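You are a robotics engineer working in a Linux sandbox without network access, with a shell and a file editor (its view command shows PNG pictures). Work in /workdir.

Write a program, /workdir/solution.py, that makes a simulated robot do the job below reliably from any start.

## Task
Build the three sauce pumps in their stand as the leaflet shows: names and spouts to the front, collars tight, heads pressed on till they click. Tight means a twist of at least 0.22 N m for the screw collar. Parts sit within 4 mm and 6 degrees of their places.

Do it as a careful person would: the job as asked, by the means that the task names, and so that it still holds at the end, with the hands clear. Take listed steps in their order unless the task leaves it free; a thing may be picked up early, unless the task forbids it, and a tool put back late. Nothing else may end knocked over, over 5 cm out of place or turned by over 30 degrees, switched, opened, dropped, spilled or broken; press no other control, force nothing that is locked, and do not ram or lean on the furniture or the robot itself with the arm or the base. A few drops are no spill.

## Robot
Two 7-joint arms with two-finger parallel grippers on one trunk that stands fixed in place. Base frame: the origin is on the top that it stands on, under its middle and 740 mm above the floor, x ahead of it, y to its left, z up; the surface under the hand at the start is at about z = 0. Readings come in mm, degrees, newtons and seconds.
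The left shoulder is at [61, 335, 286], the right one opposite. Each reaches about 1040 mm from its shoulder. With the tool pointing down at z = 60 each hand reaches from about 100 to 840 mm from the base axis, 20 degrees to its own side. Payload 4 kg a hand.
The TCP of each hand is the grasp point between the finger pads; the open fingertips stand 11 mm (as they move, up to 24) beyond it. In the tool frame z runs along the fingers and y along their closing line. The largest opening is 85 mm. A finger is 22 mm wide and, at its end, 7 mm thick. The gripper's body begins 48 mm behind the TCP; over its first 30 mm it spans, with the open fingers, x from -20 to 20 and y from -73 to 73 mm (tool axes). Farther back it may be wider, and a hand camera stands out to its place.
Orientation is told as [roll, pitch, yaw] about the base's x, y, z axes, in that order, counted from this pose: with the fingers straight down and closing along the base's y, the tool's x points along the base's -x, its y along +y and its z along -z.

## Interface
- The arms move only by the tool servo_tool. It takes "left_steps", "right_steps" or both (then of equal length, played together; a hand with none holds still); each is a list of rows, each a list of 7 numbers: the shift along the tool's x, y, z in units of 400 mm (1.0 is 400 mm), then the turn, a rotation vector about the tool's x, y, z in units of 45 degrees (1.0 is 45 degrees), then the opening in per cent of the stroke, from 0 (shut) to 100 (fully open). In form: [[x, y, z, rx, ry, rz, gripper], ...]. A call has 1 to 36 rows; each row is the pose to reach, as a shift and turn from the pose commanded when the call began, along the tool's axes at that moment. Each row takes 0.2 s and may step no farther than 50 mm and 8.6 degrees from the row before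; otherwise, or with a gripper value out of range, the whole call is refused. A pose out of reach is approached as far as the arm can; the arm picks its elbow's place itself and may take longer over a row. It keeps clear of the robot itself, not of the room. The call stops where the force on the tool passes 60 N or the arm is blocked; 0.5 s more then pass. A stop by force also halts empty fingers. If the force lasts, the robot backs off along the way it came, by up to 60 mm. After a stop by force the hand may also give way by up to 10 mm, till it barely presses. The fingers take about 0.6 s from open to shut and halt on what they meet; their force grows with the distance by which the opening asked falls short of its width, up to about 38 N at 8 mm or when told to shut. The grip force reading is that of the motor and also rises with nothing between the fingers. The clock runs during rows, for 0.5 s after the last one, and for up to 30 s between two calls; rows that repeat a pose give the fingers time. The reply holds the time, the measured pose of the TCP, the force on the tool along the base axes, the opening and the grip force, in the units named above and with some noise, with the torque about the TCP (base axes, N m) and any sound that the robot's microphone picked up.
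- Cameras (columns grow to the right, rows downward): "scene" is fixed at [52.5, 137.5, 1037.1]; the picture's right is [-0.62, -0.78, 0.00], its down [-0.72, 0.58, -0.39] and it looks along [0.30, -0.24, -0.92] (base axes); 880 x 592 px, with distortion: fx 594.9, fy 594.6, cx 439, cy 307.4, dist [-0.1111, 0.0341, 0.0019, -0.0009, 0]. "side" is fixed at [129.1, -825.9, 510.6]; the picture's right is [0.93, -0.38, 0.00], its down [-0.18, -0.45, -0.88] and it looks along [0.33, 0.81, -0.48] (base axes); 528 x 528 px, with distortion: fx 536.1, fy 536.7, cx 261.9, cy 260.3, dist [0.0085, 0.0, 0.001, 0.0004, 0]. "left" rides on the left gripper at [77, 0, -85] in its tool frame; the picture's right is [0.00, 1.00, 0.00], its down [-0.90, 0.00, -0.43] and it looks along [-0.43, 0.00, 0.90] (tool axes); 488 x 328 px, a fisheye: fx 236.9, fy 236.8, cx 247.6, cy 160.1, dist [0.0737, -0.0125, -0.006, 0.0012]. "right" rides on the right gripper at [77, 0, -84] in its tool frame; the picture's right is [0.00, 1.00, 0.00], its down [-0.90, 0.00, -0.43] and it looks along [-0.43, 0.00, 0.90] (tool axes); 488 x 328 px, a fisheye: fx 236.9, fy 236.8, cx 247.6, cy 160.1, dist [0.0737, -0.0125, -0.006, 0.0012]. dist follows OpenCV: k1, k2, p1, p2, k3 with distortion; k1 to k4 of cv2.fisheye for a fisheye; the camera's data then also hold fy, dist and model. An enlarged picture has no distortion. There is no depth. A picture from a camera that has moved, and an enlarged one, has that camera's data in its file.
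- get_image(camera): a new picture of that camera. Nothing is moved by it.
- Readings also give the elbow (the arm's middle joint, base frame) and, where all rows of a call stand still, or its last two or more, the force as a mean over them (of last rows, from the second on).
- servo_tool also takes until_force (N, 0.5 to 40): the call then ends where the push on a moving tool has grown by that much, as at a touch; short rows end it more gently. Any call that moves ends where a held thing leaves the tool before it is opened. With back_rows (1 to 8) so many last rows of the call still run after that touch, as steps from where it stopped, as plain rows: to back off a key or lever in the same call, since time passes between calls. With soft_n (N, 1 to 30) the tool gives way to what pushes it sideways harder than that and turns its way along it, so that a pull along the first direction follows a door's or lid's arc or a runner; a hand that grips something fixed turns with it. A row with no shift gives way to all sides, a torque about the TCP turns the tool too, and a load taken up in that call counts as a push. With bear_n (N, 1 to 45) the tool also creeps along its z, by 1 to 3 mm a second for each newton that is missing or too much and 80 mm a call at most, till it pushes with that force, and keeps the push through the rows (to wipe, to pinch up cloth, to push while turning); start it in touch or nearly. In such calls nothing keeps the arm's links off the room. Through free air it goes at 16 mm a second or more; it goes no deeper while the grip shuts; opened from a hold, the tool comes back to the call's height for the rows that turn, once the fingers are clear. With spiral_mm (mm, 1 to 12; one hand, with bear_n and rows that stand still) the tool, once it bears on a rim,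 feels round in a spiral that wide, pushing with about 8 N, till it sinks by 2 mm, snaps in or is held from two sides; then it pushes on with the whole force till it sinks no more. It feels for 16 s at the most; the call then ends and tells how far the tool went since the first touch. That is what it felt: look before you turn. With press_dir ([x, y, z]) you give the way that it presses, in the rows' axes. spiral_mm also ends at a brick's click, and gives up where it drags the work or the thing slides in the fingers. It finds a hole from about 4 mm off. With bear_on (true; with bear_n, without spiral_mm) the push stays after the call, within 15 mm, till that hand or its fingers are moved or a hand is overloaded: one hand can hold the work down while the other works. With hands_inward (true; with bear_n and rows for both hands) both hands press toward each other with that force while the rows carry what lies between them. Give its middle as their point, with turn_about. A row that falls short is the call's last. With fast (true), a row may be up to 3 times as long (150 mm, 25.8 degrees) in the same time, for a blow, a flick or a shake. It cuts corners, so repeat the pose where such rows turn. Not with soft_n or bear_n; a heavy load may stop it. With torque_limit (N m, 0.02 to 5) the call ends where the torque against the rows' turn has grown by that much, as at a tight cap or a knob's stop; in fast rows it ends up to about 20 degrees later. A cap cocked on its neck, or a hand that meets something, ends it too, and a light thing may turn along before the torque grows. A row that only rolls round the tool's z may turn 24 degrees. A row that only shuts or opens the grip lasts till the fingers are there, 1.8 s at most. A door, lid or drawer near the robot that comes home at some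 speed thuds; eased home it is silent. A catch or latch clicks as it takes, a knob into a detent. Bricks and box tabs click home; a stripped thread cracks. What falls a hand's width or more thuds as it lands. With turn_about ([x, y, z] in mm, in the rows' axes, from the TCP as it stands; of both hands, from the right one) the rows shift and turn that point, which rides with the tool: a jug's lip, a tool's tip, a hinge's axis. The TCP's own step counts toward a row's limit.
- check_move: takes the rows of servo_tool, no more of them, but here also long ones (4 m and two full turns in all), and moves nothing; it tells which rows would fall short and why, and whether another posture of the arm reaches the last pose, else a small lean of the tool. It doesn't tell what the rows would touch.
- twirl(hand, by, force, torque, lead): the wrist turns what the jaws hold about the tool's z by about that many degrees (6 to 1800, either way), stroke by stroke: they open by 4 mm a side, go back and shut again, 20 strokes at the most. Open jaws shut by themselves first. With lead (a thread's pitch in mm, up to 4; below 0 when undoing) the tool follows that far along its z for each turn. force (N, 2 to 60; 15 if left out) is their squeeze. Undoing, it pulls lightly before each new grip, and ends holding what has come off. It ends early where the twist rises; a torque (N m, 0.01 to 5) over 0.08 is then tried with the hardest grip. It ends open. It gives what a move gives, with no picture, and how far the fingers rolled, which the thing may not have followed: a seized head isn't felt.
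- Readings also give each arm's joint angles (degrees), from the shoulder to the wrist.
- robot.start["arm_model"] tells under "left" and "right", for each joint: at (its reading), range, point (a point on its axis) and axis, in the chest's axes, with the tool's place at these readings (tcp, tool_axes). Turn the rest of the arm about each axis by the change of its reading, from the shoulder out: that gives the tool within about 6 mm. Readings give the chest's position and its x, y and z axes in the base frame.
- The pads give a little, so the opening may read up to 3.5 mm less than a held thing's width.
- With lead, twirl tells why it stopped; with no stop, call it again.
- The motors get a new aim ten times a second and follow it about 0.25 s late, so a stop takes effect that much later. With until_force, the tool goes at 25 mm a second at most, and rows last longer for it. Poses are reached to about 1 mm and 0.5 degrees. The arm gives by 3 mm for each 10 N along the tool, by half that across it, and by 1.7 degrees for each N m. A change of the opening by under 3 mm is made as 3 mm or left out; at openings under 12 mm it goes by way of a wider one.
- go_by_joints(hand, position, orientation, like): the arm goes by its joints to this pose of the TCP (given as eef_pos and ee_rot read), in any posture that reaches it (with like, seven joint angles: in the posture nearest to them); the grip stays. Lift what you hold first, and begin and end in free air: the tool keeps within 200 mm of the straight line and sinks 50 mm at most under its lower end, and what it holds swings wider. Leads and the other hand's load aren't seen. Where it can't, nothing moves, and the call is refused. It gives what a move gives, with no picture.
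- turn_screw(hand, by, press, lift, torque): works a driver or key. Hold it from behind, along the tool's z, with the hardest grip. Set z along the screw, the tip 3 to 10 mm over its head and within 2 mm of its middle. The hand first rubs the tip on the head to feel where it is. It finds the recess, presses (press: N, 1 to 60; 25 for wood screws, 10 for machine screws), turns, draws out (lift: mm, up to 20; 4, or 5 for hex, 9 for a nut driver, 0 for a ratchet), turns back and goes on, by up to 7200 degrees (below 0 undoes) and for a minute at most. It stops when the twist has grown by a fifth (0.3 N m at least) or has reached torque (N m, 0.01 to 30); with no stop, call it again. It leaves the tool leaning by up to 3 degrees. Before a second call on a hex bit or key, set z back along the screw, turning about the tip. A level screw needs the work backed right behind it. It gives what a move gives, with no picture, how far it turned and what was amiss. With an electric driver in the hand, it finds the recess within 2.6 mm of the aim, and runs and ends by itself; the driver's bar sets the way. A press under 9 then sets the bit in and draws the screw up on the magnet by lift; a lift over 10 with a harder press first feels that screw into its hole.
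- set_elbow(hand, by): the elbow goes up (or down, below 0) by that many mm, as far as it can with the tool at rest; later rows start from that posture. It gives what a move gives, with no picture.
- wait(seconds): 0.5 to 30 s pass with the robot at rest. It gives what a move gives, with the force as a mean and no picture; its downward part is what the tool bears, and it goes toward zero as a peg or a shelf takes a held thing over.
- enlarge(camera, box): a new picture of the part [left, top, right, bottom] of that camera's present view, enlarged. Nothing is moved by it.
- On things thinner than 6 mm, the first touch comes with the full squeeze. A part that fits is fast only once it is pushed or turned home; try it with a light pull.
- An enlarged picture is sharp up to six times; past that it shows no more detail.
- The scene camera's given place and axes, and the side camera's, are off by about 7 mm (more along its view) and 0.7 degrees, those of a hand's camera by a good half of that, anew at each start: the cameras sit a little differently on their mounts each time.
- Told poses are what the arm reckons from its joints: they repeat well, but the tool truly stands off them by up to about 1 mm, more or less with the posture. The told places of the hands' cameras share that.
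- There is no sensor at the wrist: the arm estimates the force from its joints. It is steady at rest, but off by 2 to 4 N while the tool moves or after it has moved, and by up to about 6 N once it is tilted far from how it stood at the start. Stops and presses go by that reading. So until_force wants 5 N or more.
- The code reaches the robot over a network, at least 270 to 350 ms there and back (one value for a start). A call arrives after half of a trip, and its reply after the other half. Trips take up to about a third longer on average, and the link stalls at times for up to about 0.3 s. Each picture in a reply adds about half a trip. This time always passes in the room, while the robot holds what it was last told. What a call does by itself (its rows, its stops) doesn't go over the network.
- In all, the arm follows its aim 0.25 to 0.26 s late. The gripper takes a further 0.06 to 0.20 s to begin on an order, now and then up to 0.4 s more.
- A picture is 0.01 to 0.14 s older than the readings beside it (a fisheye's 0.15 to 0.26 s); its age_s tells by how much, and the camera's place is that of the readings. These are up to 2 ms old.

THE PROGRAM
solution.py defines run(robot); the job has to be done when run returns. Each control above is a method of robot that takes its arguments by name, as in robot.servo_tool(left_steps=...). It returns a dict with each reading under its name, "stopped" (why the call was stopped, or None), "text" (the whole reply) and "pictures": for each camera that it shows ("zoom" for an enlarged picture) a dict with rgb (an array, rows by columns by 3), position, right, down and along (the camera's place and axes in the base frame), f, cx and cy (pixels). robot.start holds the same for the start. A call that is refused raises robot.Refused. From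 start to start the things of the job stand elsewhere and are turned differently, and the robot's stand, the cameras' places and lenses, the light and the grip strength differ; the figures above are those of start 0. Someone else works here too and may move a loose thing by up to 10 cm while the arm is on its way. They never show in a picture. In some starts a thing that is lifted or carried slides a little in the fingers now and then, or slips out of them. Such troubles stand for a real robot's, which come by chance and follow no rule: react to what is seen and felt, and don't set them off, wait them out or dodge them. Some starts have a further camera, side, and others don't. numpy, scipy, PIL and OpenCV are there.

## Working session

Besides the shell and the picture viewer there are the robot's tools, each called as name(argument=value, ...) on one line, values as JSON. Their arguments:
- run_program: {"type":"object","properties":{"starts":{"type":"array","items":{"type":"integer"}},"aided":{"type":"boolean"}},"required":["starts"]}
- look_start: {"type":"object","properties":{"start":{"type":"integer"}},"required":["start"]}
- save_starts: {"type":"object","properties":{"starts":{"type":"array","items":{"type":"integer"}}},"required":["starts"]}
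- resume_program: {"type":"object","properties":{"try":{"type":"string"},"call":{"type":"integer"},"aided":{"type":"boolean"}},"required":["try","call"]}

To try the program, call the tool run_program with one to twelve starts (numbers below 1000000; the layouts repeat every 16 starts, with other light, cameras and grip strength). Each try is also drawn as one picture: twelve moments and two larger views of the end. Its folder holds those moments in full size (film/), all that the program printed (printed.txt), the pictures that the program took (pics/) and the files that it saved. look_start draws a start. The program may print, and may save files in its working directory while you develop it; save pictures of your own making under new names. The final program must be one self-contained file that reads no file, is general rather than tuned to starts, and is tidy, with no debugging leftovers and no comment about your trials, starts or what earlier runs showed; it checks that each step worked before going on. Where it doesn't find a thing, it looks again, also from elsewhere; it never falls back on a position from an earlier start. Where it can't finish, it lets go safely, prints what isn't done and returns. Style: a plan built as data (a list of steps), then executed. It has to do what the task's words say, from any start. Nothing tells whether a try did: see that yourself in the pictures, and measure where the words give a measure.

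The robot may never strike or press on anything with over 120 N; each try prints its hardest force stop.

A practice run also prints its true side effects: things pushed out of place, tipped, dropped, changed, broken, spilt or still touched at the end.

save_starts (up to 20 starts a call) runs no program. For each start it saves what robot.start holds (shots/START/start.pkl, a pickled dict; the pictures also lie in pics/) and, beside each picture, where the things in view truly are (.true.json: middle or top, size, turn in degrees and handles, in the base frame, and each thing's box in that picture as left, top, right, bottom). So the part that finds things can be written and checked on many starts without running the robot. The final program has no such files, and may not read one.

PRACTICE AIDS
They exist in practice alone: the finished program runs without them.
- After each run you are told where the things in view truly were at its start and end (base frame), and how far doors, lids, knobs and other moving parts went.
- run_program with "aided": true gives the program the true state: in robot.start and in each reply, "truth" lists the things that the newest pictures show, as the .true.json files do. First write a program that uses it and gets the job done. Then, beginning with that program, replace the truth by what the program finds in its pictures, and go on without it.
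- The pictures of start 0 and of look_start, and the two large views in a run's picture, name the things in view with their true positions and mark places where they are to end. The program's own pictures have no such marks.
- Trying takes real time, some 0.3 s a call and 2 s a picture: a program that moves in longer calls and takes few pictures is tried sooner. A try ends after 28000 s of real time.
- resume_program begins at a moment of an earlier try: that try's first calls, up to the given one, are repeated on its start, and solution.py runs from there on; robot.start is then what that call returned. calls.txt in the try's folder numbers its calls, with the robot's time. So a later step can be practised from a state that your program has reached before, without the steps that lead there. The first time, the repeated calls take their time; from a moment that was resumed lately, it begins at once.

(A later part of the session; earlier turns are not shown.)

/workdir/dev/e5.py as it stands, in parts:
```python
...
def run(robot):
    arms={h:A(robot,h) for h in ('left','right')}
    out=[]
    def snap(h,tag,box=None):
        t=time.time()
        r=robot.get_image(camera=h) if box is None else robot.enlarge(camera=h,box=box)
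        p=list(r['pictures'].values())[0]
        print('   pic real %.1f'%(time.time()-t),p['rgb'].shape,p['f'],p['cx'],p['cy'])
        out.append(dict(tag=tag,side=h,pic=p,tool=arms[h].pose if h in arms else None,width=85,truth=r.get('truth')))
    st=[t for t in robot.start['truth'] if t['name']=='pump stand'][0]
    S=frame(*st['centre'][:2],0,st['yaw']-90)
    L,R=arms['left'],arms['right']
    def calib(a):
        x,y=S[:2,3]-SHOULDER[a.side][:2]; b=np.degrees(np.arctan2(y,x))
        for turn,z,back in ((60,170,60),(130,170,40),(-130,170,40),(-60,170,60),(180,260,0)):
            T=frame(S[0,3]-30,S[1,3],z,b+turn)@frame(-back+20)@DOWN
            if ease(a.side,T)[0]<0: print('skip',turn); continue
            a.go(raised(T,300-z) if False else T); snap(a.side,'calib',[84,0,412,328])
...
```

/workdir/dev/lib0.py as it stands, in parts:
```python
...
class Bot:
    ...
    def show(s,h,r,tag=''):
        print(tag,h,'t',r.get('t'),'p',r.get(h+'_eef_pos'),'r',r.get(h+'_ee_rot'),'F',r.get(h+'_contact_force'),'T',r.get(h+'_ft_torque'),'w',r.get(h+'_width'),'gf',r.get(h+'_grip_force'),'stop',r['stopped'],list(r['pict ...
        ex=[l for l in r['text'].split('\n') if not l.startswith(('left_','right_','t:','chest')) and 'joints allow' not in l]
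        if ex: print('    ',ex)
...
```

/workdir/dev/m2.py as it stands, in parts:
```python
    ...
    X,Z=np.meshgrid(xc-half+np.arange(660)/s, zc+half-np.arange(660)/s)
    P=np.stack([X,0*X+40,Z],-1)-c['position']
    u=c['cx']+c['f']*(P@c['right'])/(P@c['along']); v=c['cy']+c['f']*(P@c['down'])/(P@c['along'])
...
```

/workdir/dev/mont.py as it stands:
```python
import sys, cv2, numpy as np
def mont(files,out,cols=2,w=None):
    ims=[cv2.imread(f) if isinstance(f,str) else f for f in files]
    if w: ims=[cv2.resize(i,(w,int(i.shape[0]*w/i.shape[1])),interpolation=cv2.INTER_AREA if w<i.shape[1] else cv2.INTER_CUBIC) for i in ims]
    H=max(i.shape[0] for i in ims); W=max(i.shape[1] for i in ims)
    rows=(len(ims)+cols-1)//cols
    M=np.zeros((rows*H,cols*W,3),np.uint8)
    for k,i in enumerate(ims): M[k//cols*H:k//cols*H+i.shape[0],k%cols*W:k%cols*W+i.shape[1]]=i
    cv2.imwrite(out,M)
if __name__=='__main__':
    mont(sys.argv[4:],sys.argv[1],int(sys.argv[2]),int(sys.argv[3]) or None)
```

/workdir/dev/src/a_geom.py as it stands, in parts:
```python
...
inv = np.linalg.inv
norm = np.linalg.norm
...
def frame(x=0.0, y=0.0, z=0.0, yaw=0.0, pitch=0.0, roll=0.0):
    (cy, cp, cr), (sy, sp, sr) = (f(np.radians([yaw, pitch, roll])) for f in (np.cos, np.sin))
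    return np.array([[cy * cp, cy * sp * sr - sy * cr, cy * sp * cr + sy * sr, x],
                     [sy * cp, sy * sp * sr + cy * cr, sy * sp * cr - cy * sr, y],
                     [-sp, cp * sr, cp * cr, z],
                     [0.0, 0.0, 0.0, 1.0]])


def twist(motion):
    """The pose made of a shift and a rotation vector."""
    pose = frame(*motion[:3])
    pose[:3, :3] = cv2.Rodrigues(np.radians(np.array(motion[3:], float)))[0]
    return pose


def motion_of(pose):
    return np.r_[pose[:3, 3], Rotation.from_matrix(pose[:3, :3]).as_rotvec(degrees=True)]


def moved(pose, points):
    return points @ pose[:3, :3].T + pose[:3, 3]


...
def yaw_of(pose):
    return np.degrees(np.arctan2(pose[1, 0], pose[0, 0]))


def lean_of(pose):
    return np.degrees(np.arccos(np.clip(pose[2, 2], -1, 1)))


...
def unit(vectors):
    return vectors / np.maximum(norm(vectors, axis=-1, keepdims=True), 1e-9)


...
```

View /workdir/v/b.png

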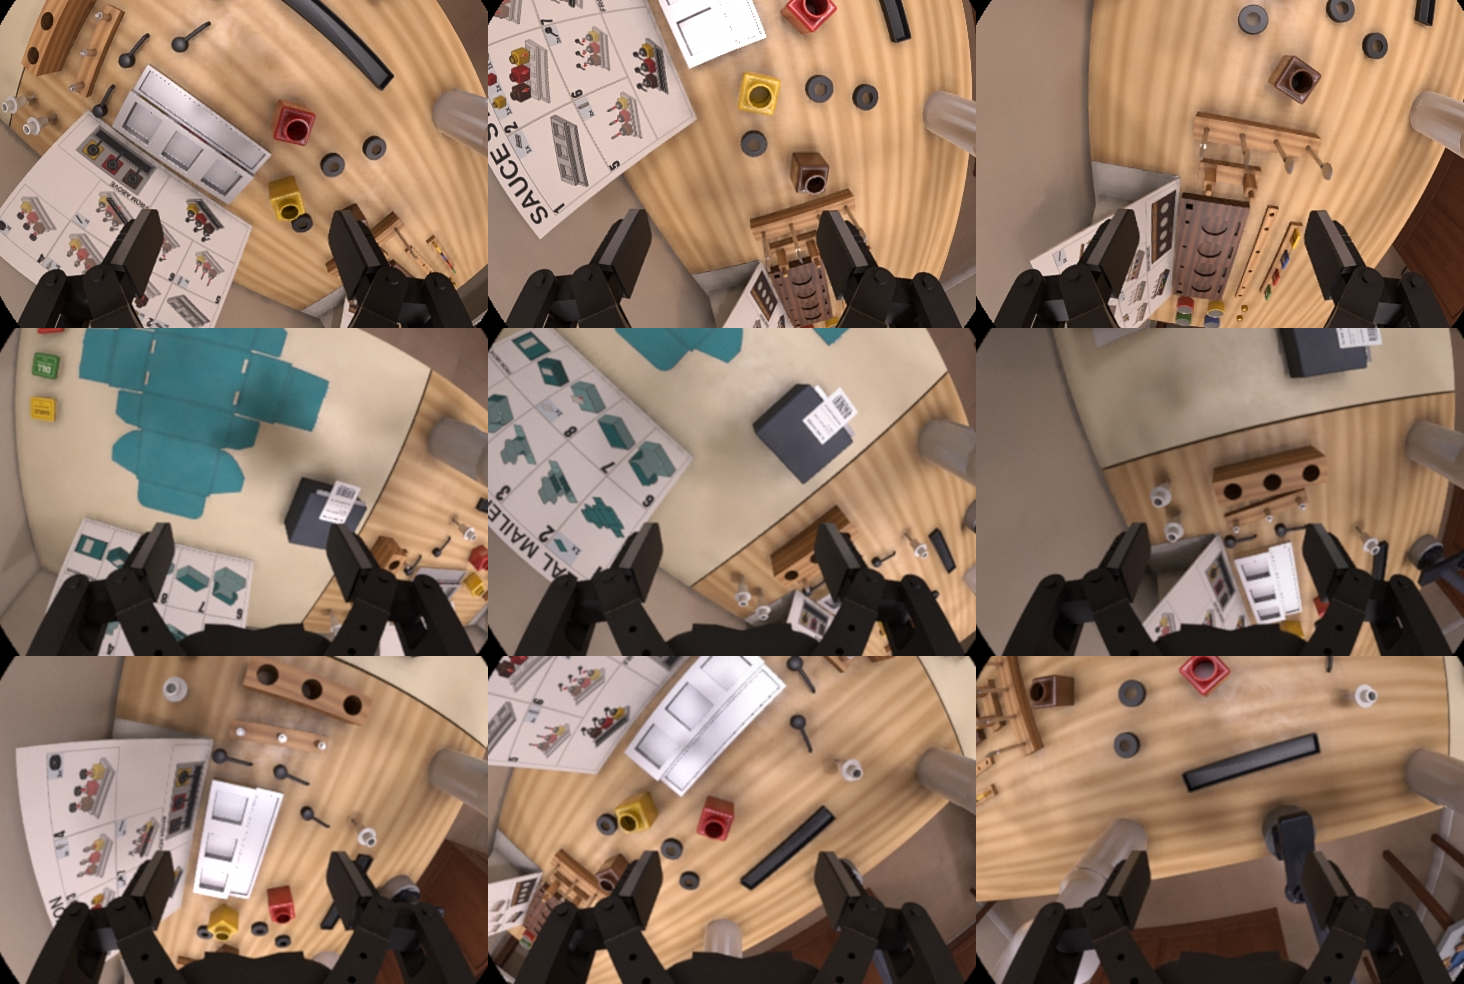

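View /workdir/v/a.png

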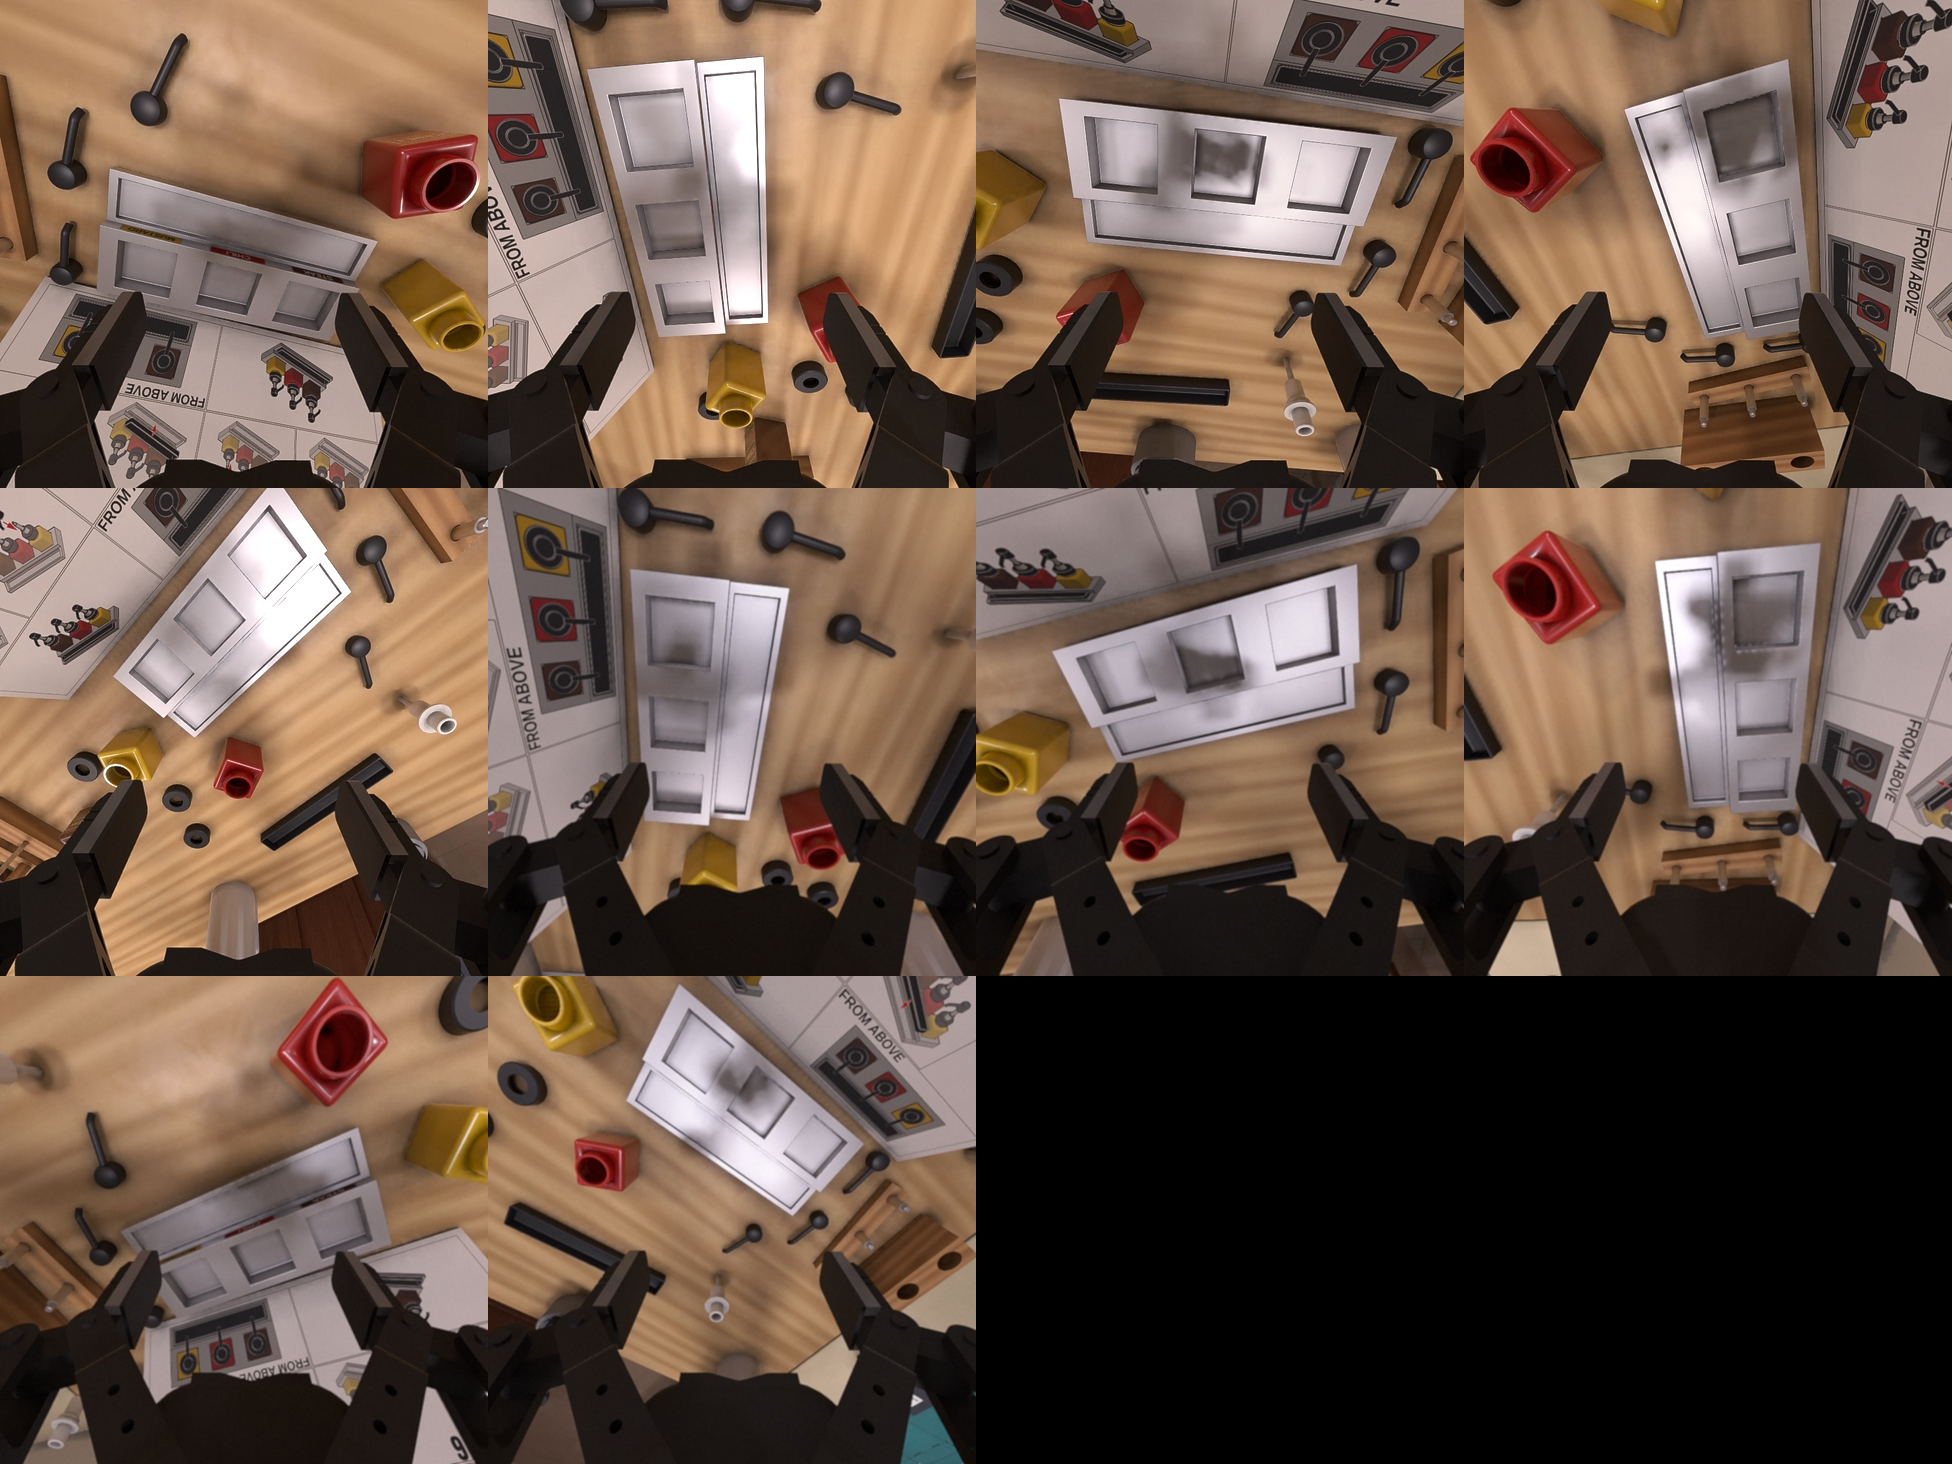

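```bash
cd /workdir && cat > dev/src/b_model.py <<'EOF'


# ---------------------------------------------------------------------------- part models

@dataclass(frozen=True)
class Solid:
    """An upright box with rounded corners, or a cylinder; a hollow one is only a rim at z1."""
    half_x: float
    half_y: float
    z0: float
    z1: float
    corner: float = 0.0
    fillet: float = 0.0
    place: tuple = ()
    hollow: bool = False
    drawn: bool = True

    @lru_cache(None)
    def pose(self):
        return frame(*self.place)

    @lru_cache(None)
    def outline(self, step):
        """Points round the cross-section and their outward normals."""
        core = np.array([self.half_x - self.corner, self.half_y - self.corner, 0])
        points, normals = [], []
        for quarter in range(4):
            axes = frame(yaw=90 * quarter)[:3, :3]
            out, along = np.abs(axes.T @ core)[:2]
            count, arc = round(2 * along / step), round(1.57 * self.corner / min(step, 1.5))
            for s in (np.arange(count) + 0.5) / max(count, 1):
                points.append(axes @ [out + self.corner, along * (2 * s - 1), 0])
                normals.append(axes[:, 0])
            for s in (np.arange(arc) + 0.5) / max(arc, 1) * np.pi / 2:
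                normals.append(axes @ [np.cos(s), np.sin(s), 0])
                points.append(axes @ [out, along, 0] + self.corner * normals[-1])
        return np.array(points), np.array(normals)

    def edges(self, eye, step):
        """Points and tangents of the edges that face an eye, both in the part's frame."""
        eye = moved(inv(self.pose()), eye)
        outline, normals = self.outline(step)
        up = np.sign(self.z1 - self.z0)
        points, tangents = [], []
        for z, sign in ((self.z1, up),) if self.hollow else ((self.z1, up), (self.z0, -up)):
            core = outline - self.fillet * normals + [0, 0, z - sign * self.fillet]
            side, cap = ((eye - core) * normals).sum(1), (eye[2] - core[:, 2]) * sign
            seen = cap > 0 if self.hollow else (side * cap < 0) | ((cap > 0) & (self.fillet < 1.3))
            side, cap = np.where(side * cap < 0, np.abs([side, cap]), 1.0)
            bulge = unit(cap[:, None] * normals + side[:, None] * [0, 0, sign])
            points.append((core + self.fillet * bulge)[seen])
            tangents.append(np.cross([0, 0, 1], normals[seen]))
        heights = np.arange(self.z0 + self.fillet + 1, self.z1 - self.fillet - 1, step)
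        for signs in () if self.hollow else itertools.product((1, -1), (1, -1), (0,)):
            core = np.multiply(signs, [self.half_x - self.corner, self.half_y - self.corner, 0])
            across = unit(np.cross([0, 0, 1], eye - core))
            if across[0] * across[1] * signs[0] * signs[1] > 0:
                points.append(core + self.corner * np.abs(across) * signs + np.outer(heights, [0, 0, 1]))
                tangents.append(np.tile([0.0, 0, 1], (len(heights), 1)))
        return moved(self.pose(), np.vstack(points)), np.vstack(tangents) @ self.pose()[:3, :3].T

    def hides(self, points, eye):
        """Which points, in the part's frame, have this solid between them and the eye."""
        local = inv(self.pose())
        start = moved(local, points) - [0, 0, (self.z0 + self.z1) / 2]
        ray = (eye - points) @ local[:3, :3].T + 1e-9
        shrink = 0.3 + 0.4 * self.fillet
        half = np.array([self.half_x, self.half_y, (self.z1 - self.z0) / 2]) - shrink
        radius = np.hypot(self.half_x - self.corner, self.half_y - self.corner) + self.corner - shrink
        one, two = (-half - start) / ray, (half - start) / ray
        length = (ray[:, :2] ** 2).sum(1)
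        middle = -(start[:, :2] * ray[:, :2]).sum(1) / length
        chord = np.sqrt(np.maximum(middle ** 2 - ((start[:, :2] ** 2).sum(1) - radius ** 2) / length, 0))
        enter = np.maximum(np.minimum(one, two).max(1), middle - chord)
        leave = np.minimum(np.maximum(one, two).min(1), middle + chord)
        return np.maximum(enter, 0) < np.minimum(leave, 1)

    @lru_cache(None)
    def cloud(self, step):
        """Points all over the surface, in the part's frame."""
        spread = lambda low, high: np.linspace(low, high, int((high - low) / step) + 2)
        xs, ys = spread(-self.half_x, self.half_x), spread(-self.half_y, self.half_y)
        grid = np.stack(np.meshgrid(xs, ys, spread(self.z0, self.z1), indexing="ij"), -1)
        shell = np.ones(grid.shape[:3], bool)
        shell[1:-1, 1:-1, 1:-1] = False
        points = grid[shell]
        core = np.array([self.half_x, self.half_y]) - self.corner
        inner = np.clip(points[:, :2], -core, core)
        outer = points[:, :2] - inner
        points[:, :2] = inner + unit(outer) * np.minimum(norm(outer, axis=1), self.corner)[:, None]
        return moved(self.pose(), points)


def rod(radius, z0, z1, **options):
    return Solid(radius, radius, z0, z1, radius, **options)


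def gripper(width):
    """The hand, in the tool frame, with its fingers this far apart."""
    tip = fingertip(width)
    solids = [Solid(36, 44, -150, -72, 25), Solid(14, 14, -100, -70, place=(77, 0)),
              Solid(25, 16, -125, -92, place=(55, 0)), rod(48, -320, -150),
              Solid(25, 30, -190, -145, place=(65, 0)), Solid(20, 40, -80, -48)]
    for sign in (1, -1):
        span = lambda half_x, y0, y1, z0, z1: Solid(half_x, (y1 - y0) / 2, z0, z1,
                                                    place=(0, sign * (y0 + y1) / 2))
        solids += [span(11, width / 2, width / 2 + 7, tip - 8, tip),
                   span(11, width / 2, width / 2 + 14, tip - 38, tip - 8),
                   span(17, width / 2 + 2, width / 2 + 30, tip - 58, tip - 38),
                   span(20, 10, 64 + width / 9, -85, tip - 58)]
    return tuple(solids)


def fingertip(width):
    """How far the fingertips stand beyond the TCP."""
    return np.sqrt(57.5 ** 2 - (width / 2 - 5.5) ** 2) - 33


PITCH = 88.0
POCKET_X, POCKET_FLOOR = -27.0, 8.0
RECESS_X, RECESS_FLOOR = 39.0, 8.0

SHAPES = {
    "stand": (Solid(39.25, 135, 0, 26, place=(-26.75, 0)), Solid(26.75, 135, 0, 15, place=(39.25, 0)),
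              Solid(20.5, 126.5, RECESS_FLOOR, 15, place=(RECESS_X, 0), hollow=True),
              *(Solid(29, 29, POCKET_FLOOR, 26, place=(POCKET_X, y), hollow=True)
                for y in (-PITCH, 0, PITCH))),
    "crock": (Solid(28, 28, 0, 62.5, 3, 3), rod(18.75, 60, 78, fillet=0.5), rod(15, 60, 78, hollow=True)),
    "barrel": (rod(4, 0, 33), rod(11, 38, 59), rod(14.75, 63, 68), rod(18, 68, 70.5),
               rod(9.5, 70.5, 90), rod(6.5, 70, 90, hollow=True)),
    "collar": (rod(23.3, 0, 17, fillet=0.7), rod(11.3, 14, 17, hollow=True), rod(20.3, 14, 0, hollow=True)),
    "plunger": (rod(6, 0, 42), rod(4, 42, 50)),
    "head": (rod(13, 0, 19.5, fillet=1.2), rod(3.75, 13, 52, place=(0, 0, 14.5, 0, 92)),
             rod(3.75, 0, 10, place=(52, 0, 12.5, 0, 127))),
    "pan": (Solid(19, 125, 0, 18, 3), Solid(17, 123, 2, 18, 2, hollow=True)),
    "plunger rack": (Solid(15, 95, 0, 14),),
    "barrel rack": (Solid(20, 95, 0, 60), *(rod(15, 0, 60, place=(0, y), hollow=True) for y in (-66, 0, 66))),
    "leaflet": (Solid(150, 200, -2, 0, place=(-110, 0, 100, 0, 42)),),
}


@dataclass(eq=False)
class Part:
    """A thing on the table. Its frame has z up its axis and x toward its front."""
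    kind: str
    pose: np.ndarray
    score: float = 0.0

    @property
    def solids(self):
        return SHAPES[self.kind]

    def cloud(self, step):
        return moved(self.pose, cloud_of(self.solids, step))


@lru_cache(64)
def cloud_of(solids, step):
    return np.vstack([solid.cloud(step) for solid in solids if not solid.hollow])
EOF
cat > dev/src/c_see.py <<'EOF'


# -------------------------------------------------------------------------------- seeing

FLAT, UPRIGHT, FREE = (0, 1, 5), (0, 1, 2, 5), (0, 1, 2, 3, 4, 5)


class View:
    """An undistorted picture, with the hand that took it. mount corrects the told camera pose."""

    def __init__(self, picture, mount, tool, width):
        self.told, self.mount = np.eye(4), mount
        self.told[:3] = np.array([picture[key] for key in ("right", "down", "along", "position")]).T
        self.f, self.centre = picture["f"], np.array([picture["cx"], picture["cy"]])
        self.hand = (tool, gripper(round(width)))
        self.rgb = picture["rgb"]
        light = np.log(cv2.GaussianBlur(self.rgb.astype(np.float32), (0, 0), 0.8) + 30)
        self.tones = light @ np.float32([[0.33, 2, 0], [0.34, -2, -2], [0.33, 0, 2]])
        self.slopes = [cv2.Sobel(self.tones, -1, dx, 1 - dx, scale=1 / 8) for dx in (1, 0)]
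        self.noise = float(np.median(norm(np.dstack(self.slopes), axis=2))) + 0.002

    @property
    def pose(self):
        return self.told @ self.mount

    def project(self, points):
        local = moved(inv(self.pose), points)
        return local[..., :2] / np.maximum(local[..., 2:], 1) * self.f + self.centre

    def sample(self, image, pixels):
        pixels = np.float32(pixels).reshape(len(pixels), -1, 2)
        return cv2.remap(image, pixels, None, cv2.INTER_LINEAR, borderMode=cv2.BORDER_REPLICATE)

    def shows(self, points, parts=()):
        """Which points lie in the picture and behind neither the hand nor one of the parts."""
        pixels = self.project(points)
        seen = ((pixels > 3) & (pixels < np.array(self.rgb.shape[1::-1]) - 4)).all(1)
        eye = self.pose[:3, 3]
        if seen.any():
            seen[seen] = self.sample(self.clear(), pixels[seen])[:, 0] > 0
        for part in parts:
            local = inv(part.pose)
            for solid in part.solids:
                if seen.any() and not solid.hollow:
                    seen[seen] = ~solid.hides(moved(local, points[seen]), moved(local, eye))
        return seen

    def clear(self):
        """A mask of the picture without the hand."""
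        mask = np.ones(self.rgb.shape[:2], np.uint8)
        tool, solids = self.hand
        for solid in solids[5:]:
            hull = cv2.convexHull(np.int32(self.project(moved(tool, solid.cloud(100)))))
            cv2.fillConvexPoly(mask, hull, 0)
            cv2.polylines(mask, [hull], True, 0, int(self.f / 50) + 1)
        return mask

    def edges(self, part, parts, step):
        """The part's visible edge points, their picture normals, and pixels per mm of shift."""
        eye = moved(inv(part.pose), self.pose[:3, 3])
        found = [solid.edges(eye, step) for solid in part.solids if solid.drawn]
        points = moved(part.pose, np.vstack([points for points, _ in found]))
        tangents = np.vstack([tangents for _, tangents in found]) @ part.pose[:3, :3].T
        seen = self.shows(points, {part, *parts})
        points, tangents = points[seen], tangents[seen]
        pixels = self.project(points)
        normals = unit(self.project(points + 0.1 * tangents) - pixels)[:, ::-1] * [1, -1]
        gains = ((self.project(points[:, None] + 0.1 * np.eye(3)) - pixels[:, None])
                 * normals[:, None]).sum(2) * 10
        return points, pixels, normals, gains

    def match(self, pixels, normals, reach):
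        """For each edge point, the offset to the best picture edge within reach, and its merit."""
        steps = np.linspace(-1, 1, 25)
        line = pixels[:, None] + (steps[:, None] * (normals * reach[:, None])[:, None])
        slope_x, slope_y = (self.sample(image, line) for image in self.slopes)
        nx, ny = normals[:, 0, None, None], normals[:, 1, None, None]
        across, along = norm(slope_x * nx + slope_y * ny, axis=2), norm(slope_y * nx - slope_x * ny, axis=2)
        merit = across ** 2 / (across ** 2 + 6 * along ** 2 + (2 * self.noise) ** 2)
        before, here, after = across[:, :-2], across[:, 1:-1], across[:, 2:]
        peaks = (here > before) & (here >= after)
        best = np.argmax(peaks * merit[:, 1:-1] * here ** 0.3 * np.exp(-1.5 * steps[1:-1] ** 2), axis=1)
        pick = np.arange(len(best)), best
        fraction = 0.5 * (before - after)[pick] / np.minimum((before - 2 * here + after)[pick], -1e-9)
        return ((steps[best + 1] + np.clip(fraction, -0.5, 0.5) / 12) * reach,
                (peaks * merit[:, 1:-1])[pick])


def fit(parts, views, others=(), reaches=(4, 2.5, 1.5, 1, 1), freedom=FLAT, axes=None, mount=None):
    """Moves parts (and a camera's mount, if given) till their edges lie on the pictures' edges.

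    The parts move in the given degrees of freedom of `axes`, or else of a level frame at
    their middle. Each part's score is the share of its visible edges that the pictures show.
    """
    count = 6 * len(parts) + 6
    free = [6 * i + j for i in range(len(parts)) for j in freedom]
    free += [] if mount is None else list(range(count - 6, count))
    for reach in reaches:
        normal, pull = np.eye(count) * 0.3, np.zeros(count)
        pivots = [frame(*part.cloud(100).mean(0)) if axes is None else axes for part in parts]
        for i, (part, pivot) in enumerate(zip(parts, pivots)):
            met = total = 0.0
            for view in views:
                points, pixels, normals, gains = view.edges(part, [*parts, *others], step_for(part))
                if len(points) < 8:
                    continue
                scale = norm(gains, axis=1)
                span = np.maximum(reach * scale, 2.5)
                offsets, merit = view.match(pixels, normals, span)
                rows = np.zeros((len(points), count))
                rows[:, 6 * i:6 * i + 6] = leverage(pivot, points, gains)
                if view.mount is mount:
                    rows[:, -6:] = -leverage(view.pose, points, gains)
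                weights = merit / (1 + (offsets / (0.35 * span)) ** 2) / (1 + (0.3 * scale) ** 2)
                normal += (rows.T * weights) @ rows
                pull += (rows.T * weights) @ offsets
                met += (scale * merit * np.exp(-(offsets / (1.2 + 0.5 * scale)) ** 2)).sum()
                total += scale.sum()
            part.score = met / (total + 10)
        change = np.zeros(count)
        change[free] = np.linalg.solve(normal[np.ix_(free, free)], pull[free])
        for i, (part, pivot) in enumerate(zip(parts, pivots)):
            part.pose = pivot @ twist(change[6 * i:6 * i + 6]) @ inv(pivot) @ part.pose
        if mount is not None:
            mount[:] = mount @ twist(change[-6:])


def leverage(pivot, points, gains):
    """Pixels that edge points move for each mm and degree of motion in a pivot's axes."""
    turns = np.radians(np.cross(points - pivot[:3, 3], gains))
    return np.hstack([gains @ pivot[:3, :3], turns @ pivot[:3, :3]])


def step_for(part):
    return float(np.clip(round(max(solid.half_y for solid in part.solids) / 14), 1, 6))
EOF
cat > dev/off.py <<'EOF'
import sys,pickle,time,glob,os
sys.path.insert(0,'/workdir/dev')
from mont import mont
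for _f in sorted(glob.glob('/workdir/dev/src/*.py')):
    exec(compile(open(_f).read(),_f,'exec'))
np.set_printoptions(precision=2,suppress=True,linewidth=170)
def draw(view,parts,others=(),up=2,match=None):
    im=cv2.resize(view.rgb[:,:,::-1],None,fx=up,fy=up,interpolation=cv2.INTER_CUBIC)
    m=cv2.resize(view.clear(),None,fx=up,fy=up,interpolation=cv2.INTER_NEAREST)
    im[cv2.Canny(m*255,50,100)>0]=(255,0,0)
    for p in parts:
        pts,px,n,g=view.edges(p,[*parts,*others],step_for(p))
        for u in px: cv2.circle(im,tuple(np.int32(((u+0.5)*up-0.5)*16)),12,(0,255,0),-1,cv2.LINE_AA,4)
    return im
KN={'pump stand':'stand','pump barrel':'barrel','pump plunger':'plunger','screw collar':'collar','pump head':'head','drip pan':'pan'}
def from_truth(t):
    k=KN.get(t['name'],'crock' if 'crock' in t['name'] else None)
    if k is None: return None
    T=frame(t['centre'][0],t['centre'][1],t['foot_top_z'][0],t['yaw']-90)
    if k=='head': T=T@frame(-24)
    p=Part(k,T); p.name=t['name']; p.tilt=t['tilt']; return p
def truth_parts(tr): return [p for p in map(from_truth,tr) if p]
def load(path,tags=None):
    d=pickle.load(open(path,'rb'))
    mounts={'left':np.eye(4),'right':np.eye(4)}
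    vs=[]
    for v in d['views']:
        if v['side'] not in mounts or 'dist' in v['pic'] and v['pic']['dist'] is not None: continue
        if tags and v['tag'] not in tags: continue
        w=View(v['pic'],mounts[v['side']],v['tool'],v['width']); w.side=v['side']; w.tag=v['tag']; w.truth=v.get('truth'); vs.append(w)
    return vs,mounts,truth_parts(d['truth'])
def pp(p): return '%s xyz %s yaw %.1f lean %.1f score %.2f'%(p.kind,p.pose[:3,3],yaw_of(p.pose),lean_of(p.pose),p.score)
EOF
cat > dev/t1.py <<'EOF'
exec(open('/workdir/dev/off.py').read())
for run in ('010_start2','010_start5'):
    vs,mounts,tp=load(f'runs/{run}/data.pkl',['calib'])
    for side in mounts:
        st=Part('stand',tp[0].pose.copy()); v=[x for x in vs if x.side==side]
        t=time.time()
        for r in (12,8,6,4,3,2,1.5,1,1,1):
            fit([st],v,tp[1:],reaches=(r,),mount=mounts[side])
            print(side,r,pp(st),motion_of(mounts[side]))
        print(time.time()-t,pp(tp[0]))
    if run=='010_start2': mont([draw(v,tp) for v in (vs[1],vs[3],vs[7],vs[8])],'v/a.png',2)
EOF
python3 dev/t1.py
```

```text
left 12 stand xyz [454.04 -31.71   0.  ] yaw -177.4 lean 0.0 score 0.40 [-2.97 -0.36  2.69  0.13  0.7  -0.51]
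left 8 stand xyz [453.73 -31.99   0.  ] yaw -177.9 lean 0.0 score 0.57 [-1.01 -1.84  3.63 -0.    0.32 -0.22]
left 6 stand xyz [453.61 -32.04   0.  ] yaw -178.2 lean 0.0 score 0.69 [ 0.11 -2.49  3.81 -0.1   0.12 -0.15]
left 4 stand xyz [453.55 -32.09   0.  ] yaw -178.3 lean 0.0 score 0.72 [ 0.71 -2.5   3.85 -0.11 -0.   -0.08]
left 3 stand xyz [453.55 -32.11   0.  ] yaw -178.3 lean 0.0 score 0.72 [ 1.03 -2.56  3.84 -0.12 -0.06 -0.04]
left 2 stand xyz [453.57 -32.12   0.  ] yaw -178.4 lean 0.0 score 0.72 [ 1.16 -2.51  3.81 -0.12 -0.09 -0.03]
left 1.5 stand xyz [453.58 -32.13   0.  ] yaw -178.4 lean 0.0 score 0.72 [ 1.22 -2.47  3.81 -0.11 -0.1  -0.02]
left 1 stand xyz [453.58 -32.14   0.  ] yaw -178.4 lean 0.0 score 0.72 [ 1.3  -2.46  3.81 -0.11 -0.12  0.  ]
left 1 stand xyz [453.58 -32.15   0.  ] yaw -178.4 lean 0.0 score 0.72 [ 1.37 -2.46  3.81 -0.11 -0.14  0.02]
left 1 stand xyz [453.58 -32.17   0.  ] yaw -178.4 lean 0.0 score 0.72 [ 1.43 -2.46  3.82 -0.11 -0.15  0.03]
0.4500281810760498 stand xyz [454. -32.   0.] yaw -178.0 lean 0.0 score 0.00
right 12 stand xyz [454.08 -32.72   0.  ] yaw -178.8 lean 0.0 score 0.26 [ 1.28  1.9  -4.41  0.27 -0.38  0.52]
right 8 stand xyz [453.87 -32.2    0.  ] yaw -178.6 lean 0.0 score 0.49 [-0.34  3.1  -6.68  0.48 -0.13  0.14]
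right 6 stand xyz [453.79 -32.06   0.  ] yaw -178.4 lean 0.0 score 0.63 [-1.11  3.13 -6.95  0.47  0.02  0.01]
right 4 stand xyz [453.74 -31.91   0.  ] yaw -178.2 lean 0.0 score 0.65 [-2.05  3.22 -6.98  0.47  0.22 -0.19]
right 3 stand xyz [453.73 -31.81   0.  ] yaw -178.1 lean 0.0 score 0.65 [-2.48  3.23 -6.98  0.46  0.32 -0.31]
right 2 stand xyz [453.73 -31.75   0.  ] yaw -178.0 lean 0.0 score 0.65 [-2.73  3.26 -6.99  0.47  0.38 -0.37]
right 1.5 stand xyz [453.72 -31.72   0.  ] yaw -177.9 lean 0.0 score 0.65 [-2.89  3.29 -6.98  0.47  0.41 -0.41]
right 1 stand xyz [453.72 -31.7    0.  ] yaw -177.9 lean 0.0 score 0.65 [-2.98  3.29 -6.97  0.47  0.43 -0.44]
right 1 stand xyz [453.72 -31.69   0.  ] yaw -177.9 lean 0.0 score 0.65 [-3.06  3.3  -6.96  0.47  0.45 -0.45]
right 1 stand xyz [453.72 -31.68   0.  ] yaw -177.9 lean 0.0 score 0.65 [-3.1   3.3  -6.96  0.47  0.46 -0.46]
0.4392256736755371 stand xyz [454. -32.   0.] yaw -178.0 lean 0.0 score 0.00
left 12 stand xyz [448.19  25.42   0.  ] yaw -176.3 lean 0.0 score 0.24 [-1.18  2.95  2.55  0.45  0.54 -0.68]
left 8 stand xyz [448.13  24.98   0.  ] yaw -176.9 lean 0.0 score 0.34 [ 1.29  0.67  4.01 -0.04  0.23 -0.17]
left 6 stand xyz [447.78  24.93   0.  ] yaw -176.7 lean 0.0 score 0.46 [ 1.7  -1.5   5.28 -0.51  0.39 -0.3 ]
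left 4 stand xyz [447.54  24.76   0.  ] yaw -176.7 lean 0.0 score 0.60 [ 2.58 -2.14  5.83 -0.66  0.31 -0.3 ]
left 3 stand xyz [447.5   24.72   0.  ] yaw -176.8 lean 0.0 score 0.67 [ 3.25 -2.4   5.9  -0.72  0.2  -0.27]
left 2 stand xyz [447.52  24.71   0.  ] yaw -176.8 lean 0.0 score 0.68 [ 3.7  -2.42  5.89 -0.72  0.13 -0.26]
left 1.5 stand xyz [447.54  24.68   0.  ] yaw -176.8 lean 0.0 score 0.68 [ 4.1  -2.38  5.89 -0.72  0.06 -0.24]
left 1 stand xyz [447.55  24.66   0.  ] yaw -176.8 lean 0.0 score 0.69 [ 4.37 -2.36  5.88 -0.72  0.01 -0.23]
left 1 stand xyz [447.55  24.63   0.  ] yaw -176.9 lean 0.0 score 0.69 [ 4.58 -2.35  5.89 -0.72 -0.03 -0.2 ]
left 1 stand xyz [447.56  24.62   0.  ] yaw -176.9 lean 0.0 score 0.69 [ 4.69 -2.35  5.89 -0.71 -0.05 -0.18]
0.45999836921691895 stand xyz [448.  25.   0.] yaw -177.0 lean 0.0 score 0.00
right 12 stand xyz [447.92  24.47   0.  ] yaw -177.8 lean 0.0 score 0.16 [-0.36  2.72  2.3   0.39  0.41  0.87]
right 8 stand xyz [447.8   24.21   0.  ] yaw -178.2 lean 0.0 score 0.33 [ 1.01  0.66  2.11 -0.09  0.39  1.3 ]
right 6 stand xyz [447.53  24.21   0.  ] yaw -178.2 lean 0.0 score 0.46 [ 2.3   0.22  2.04 -0.22  0.22  1.22]
right 4 stand xyz [447.21  24.36   0.  ] yaw -178.0 lean 0.0 score 0.49 [ 2.72  0.42  2.2  -0.22  0.21  0.91]
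right 3 stand xyz [446.95  24.62   0.  ] yaw -177.5 lean 0.0 score 0.52 [ 2.14  0.69  2.25 -0.2   0.38  0.5 ]
right 2 stand xyz [446.84  24.74   0.  ] yaw -177.3 lean 0.0 score 0.54 [ 1.73  0.86  2.21 -0.19  0.49  0.31]
right 1.5 stand xyz [446.78  24.83   0.  ] yaw -177.2 lean 0.0 score 0.54 [ 1.36  0.97  2.17 -0.18  0.57  0.19]
right 1 stand xyz [446.74  24.88   0.  ] yaw -177.1 lean 0.0 score 0.54 [ 1.14  1.01  2.13 -0.18  0.63  0.13]
right 1 stand xyz [446.72  24.9    0.  ] yaw -177.1 lean 0.0 score 0.54 [ 1.01  1.02  2.11 -0.18  0.66  0.1 ]
right 1 stand xyz [446.72  24.91   0.  ] yaw -177.0 lean 0.0 score 0.55 [ 0.95  1.02  2.1  -0.18  0.67  0.09]
0.46064233779907227 stand xyz [448.  25.   0.] yaw -177.0 lean 0.0 score 0.00
```

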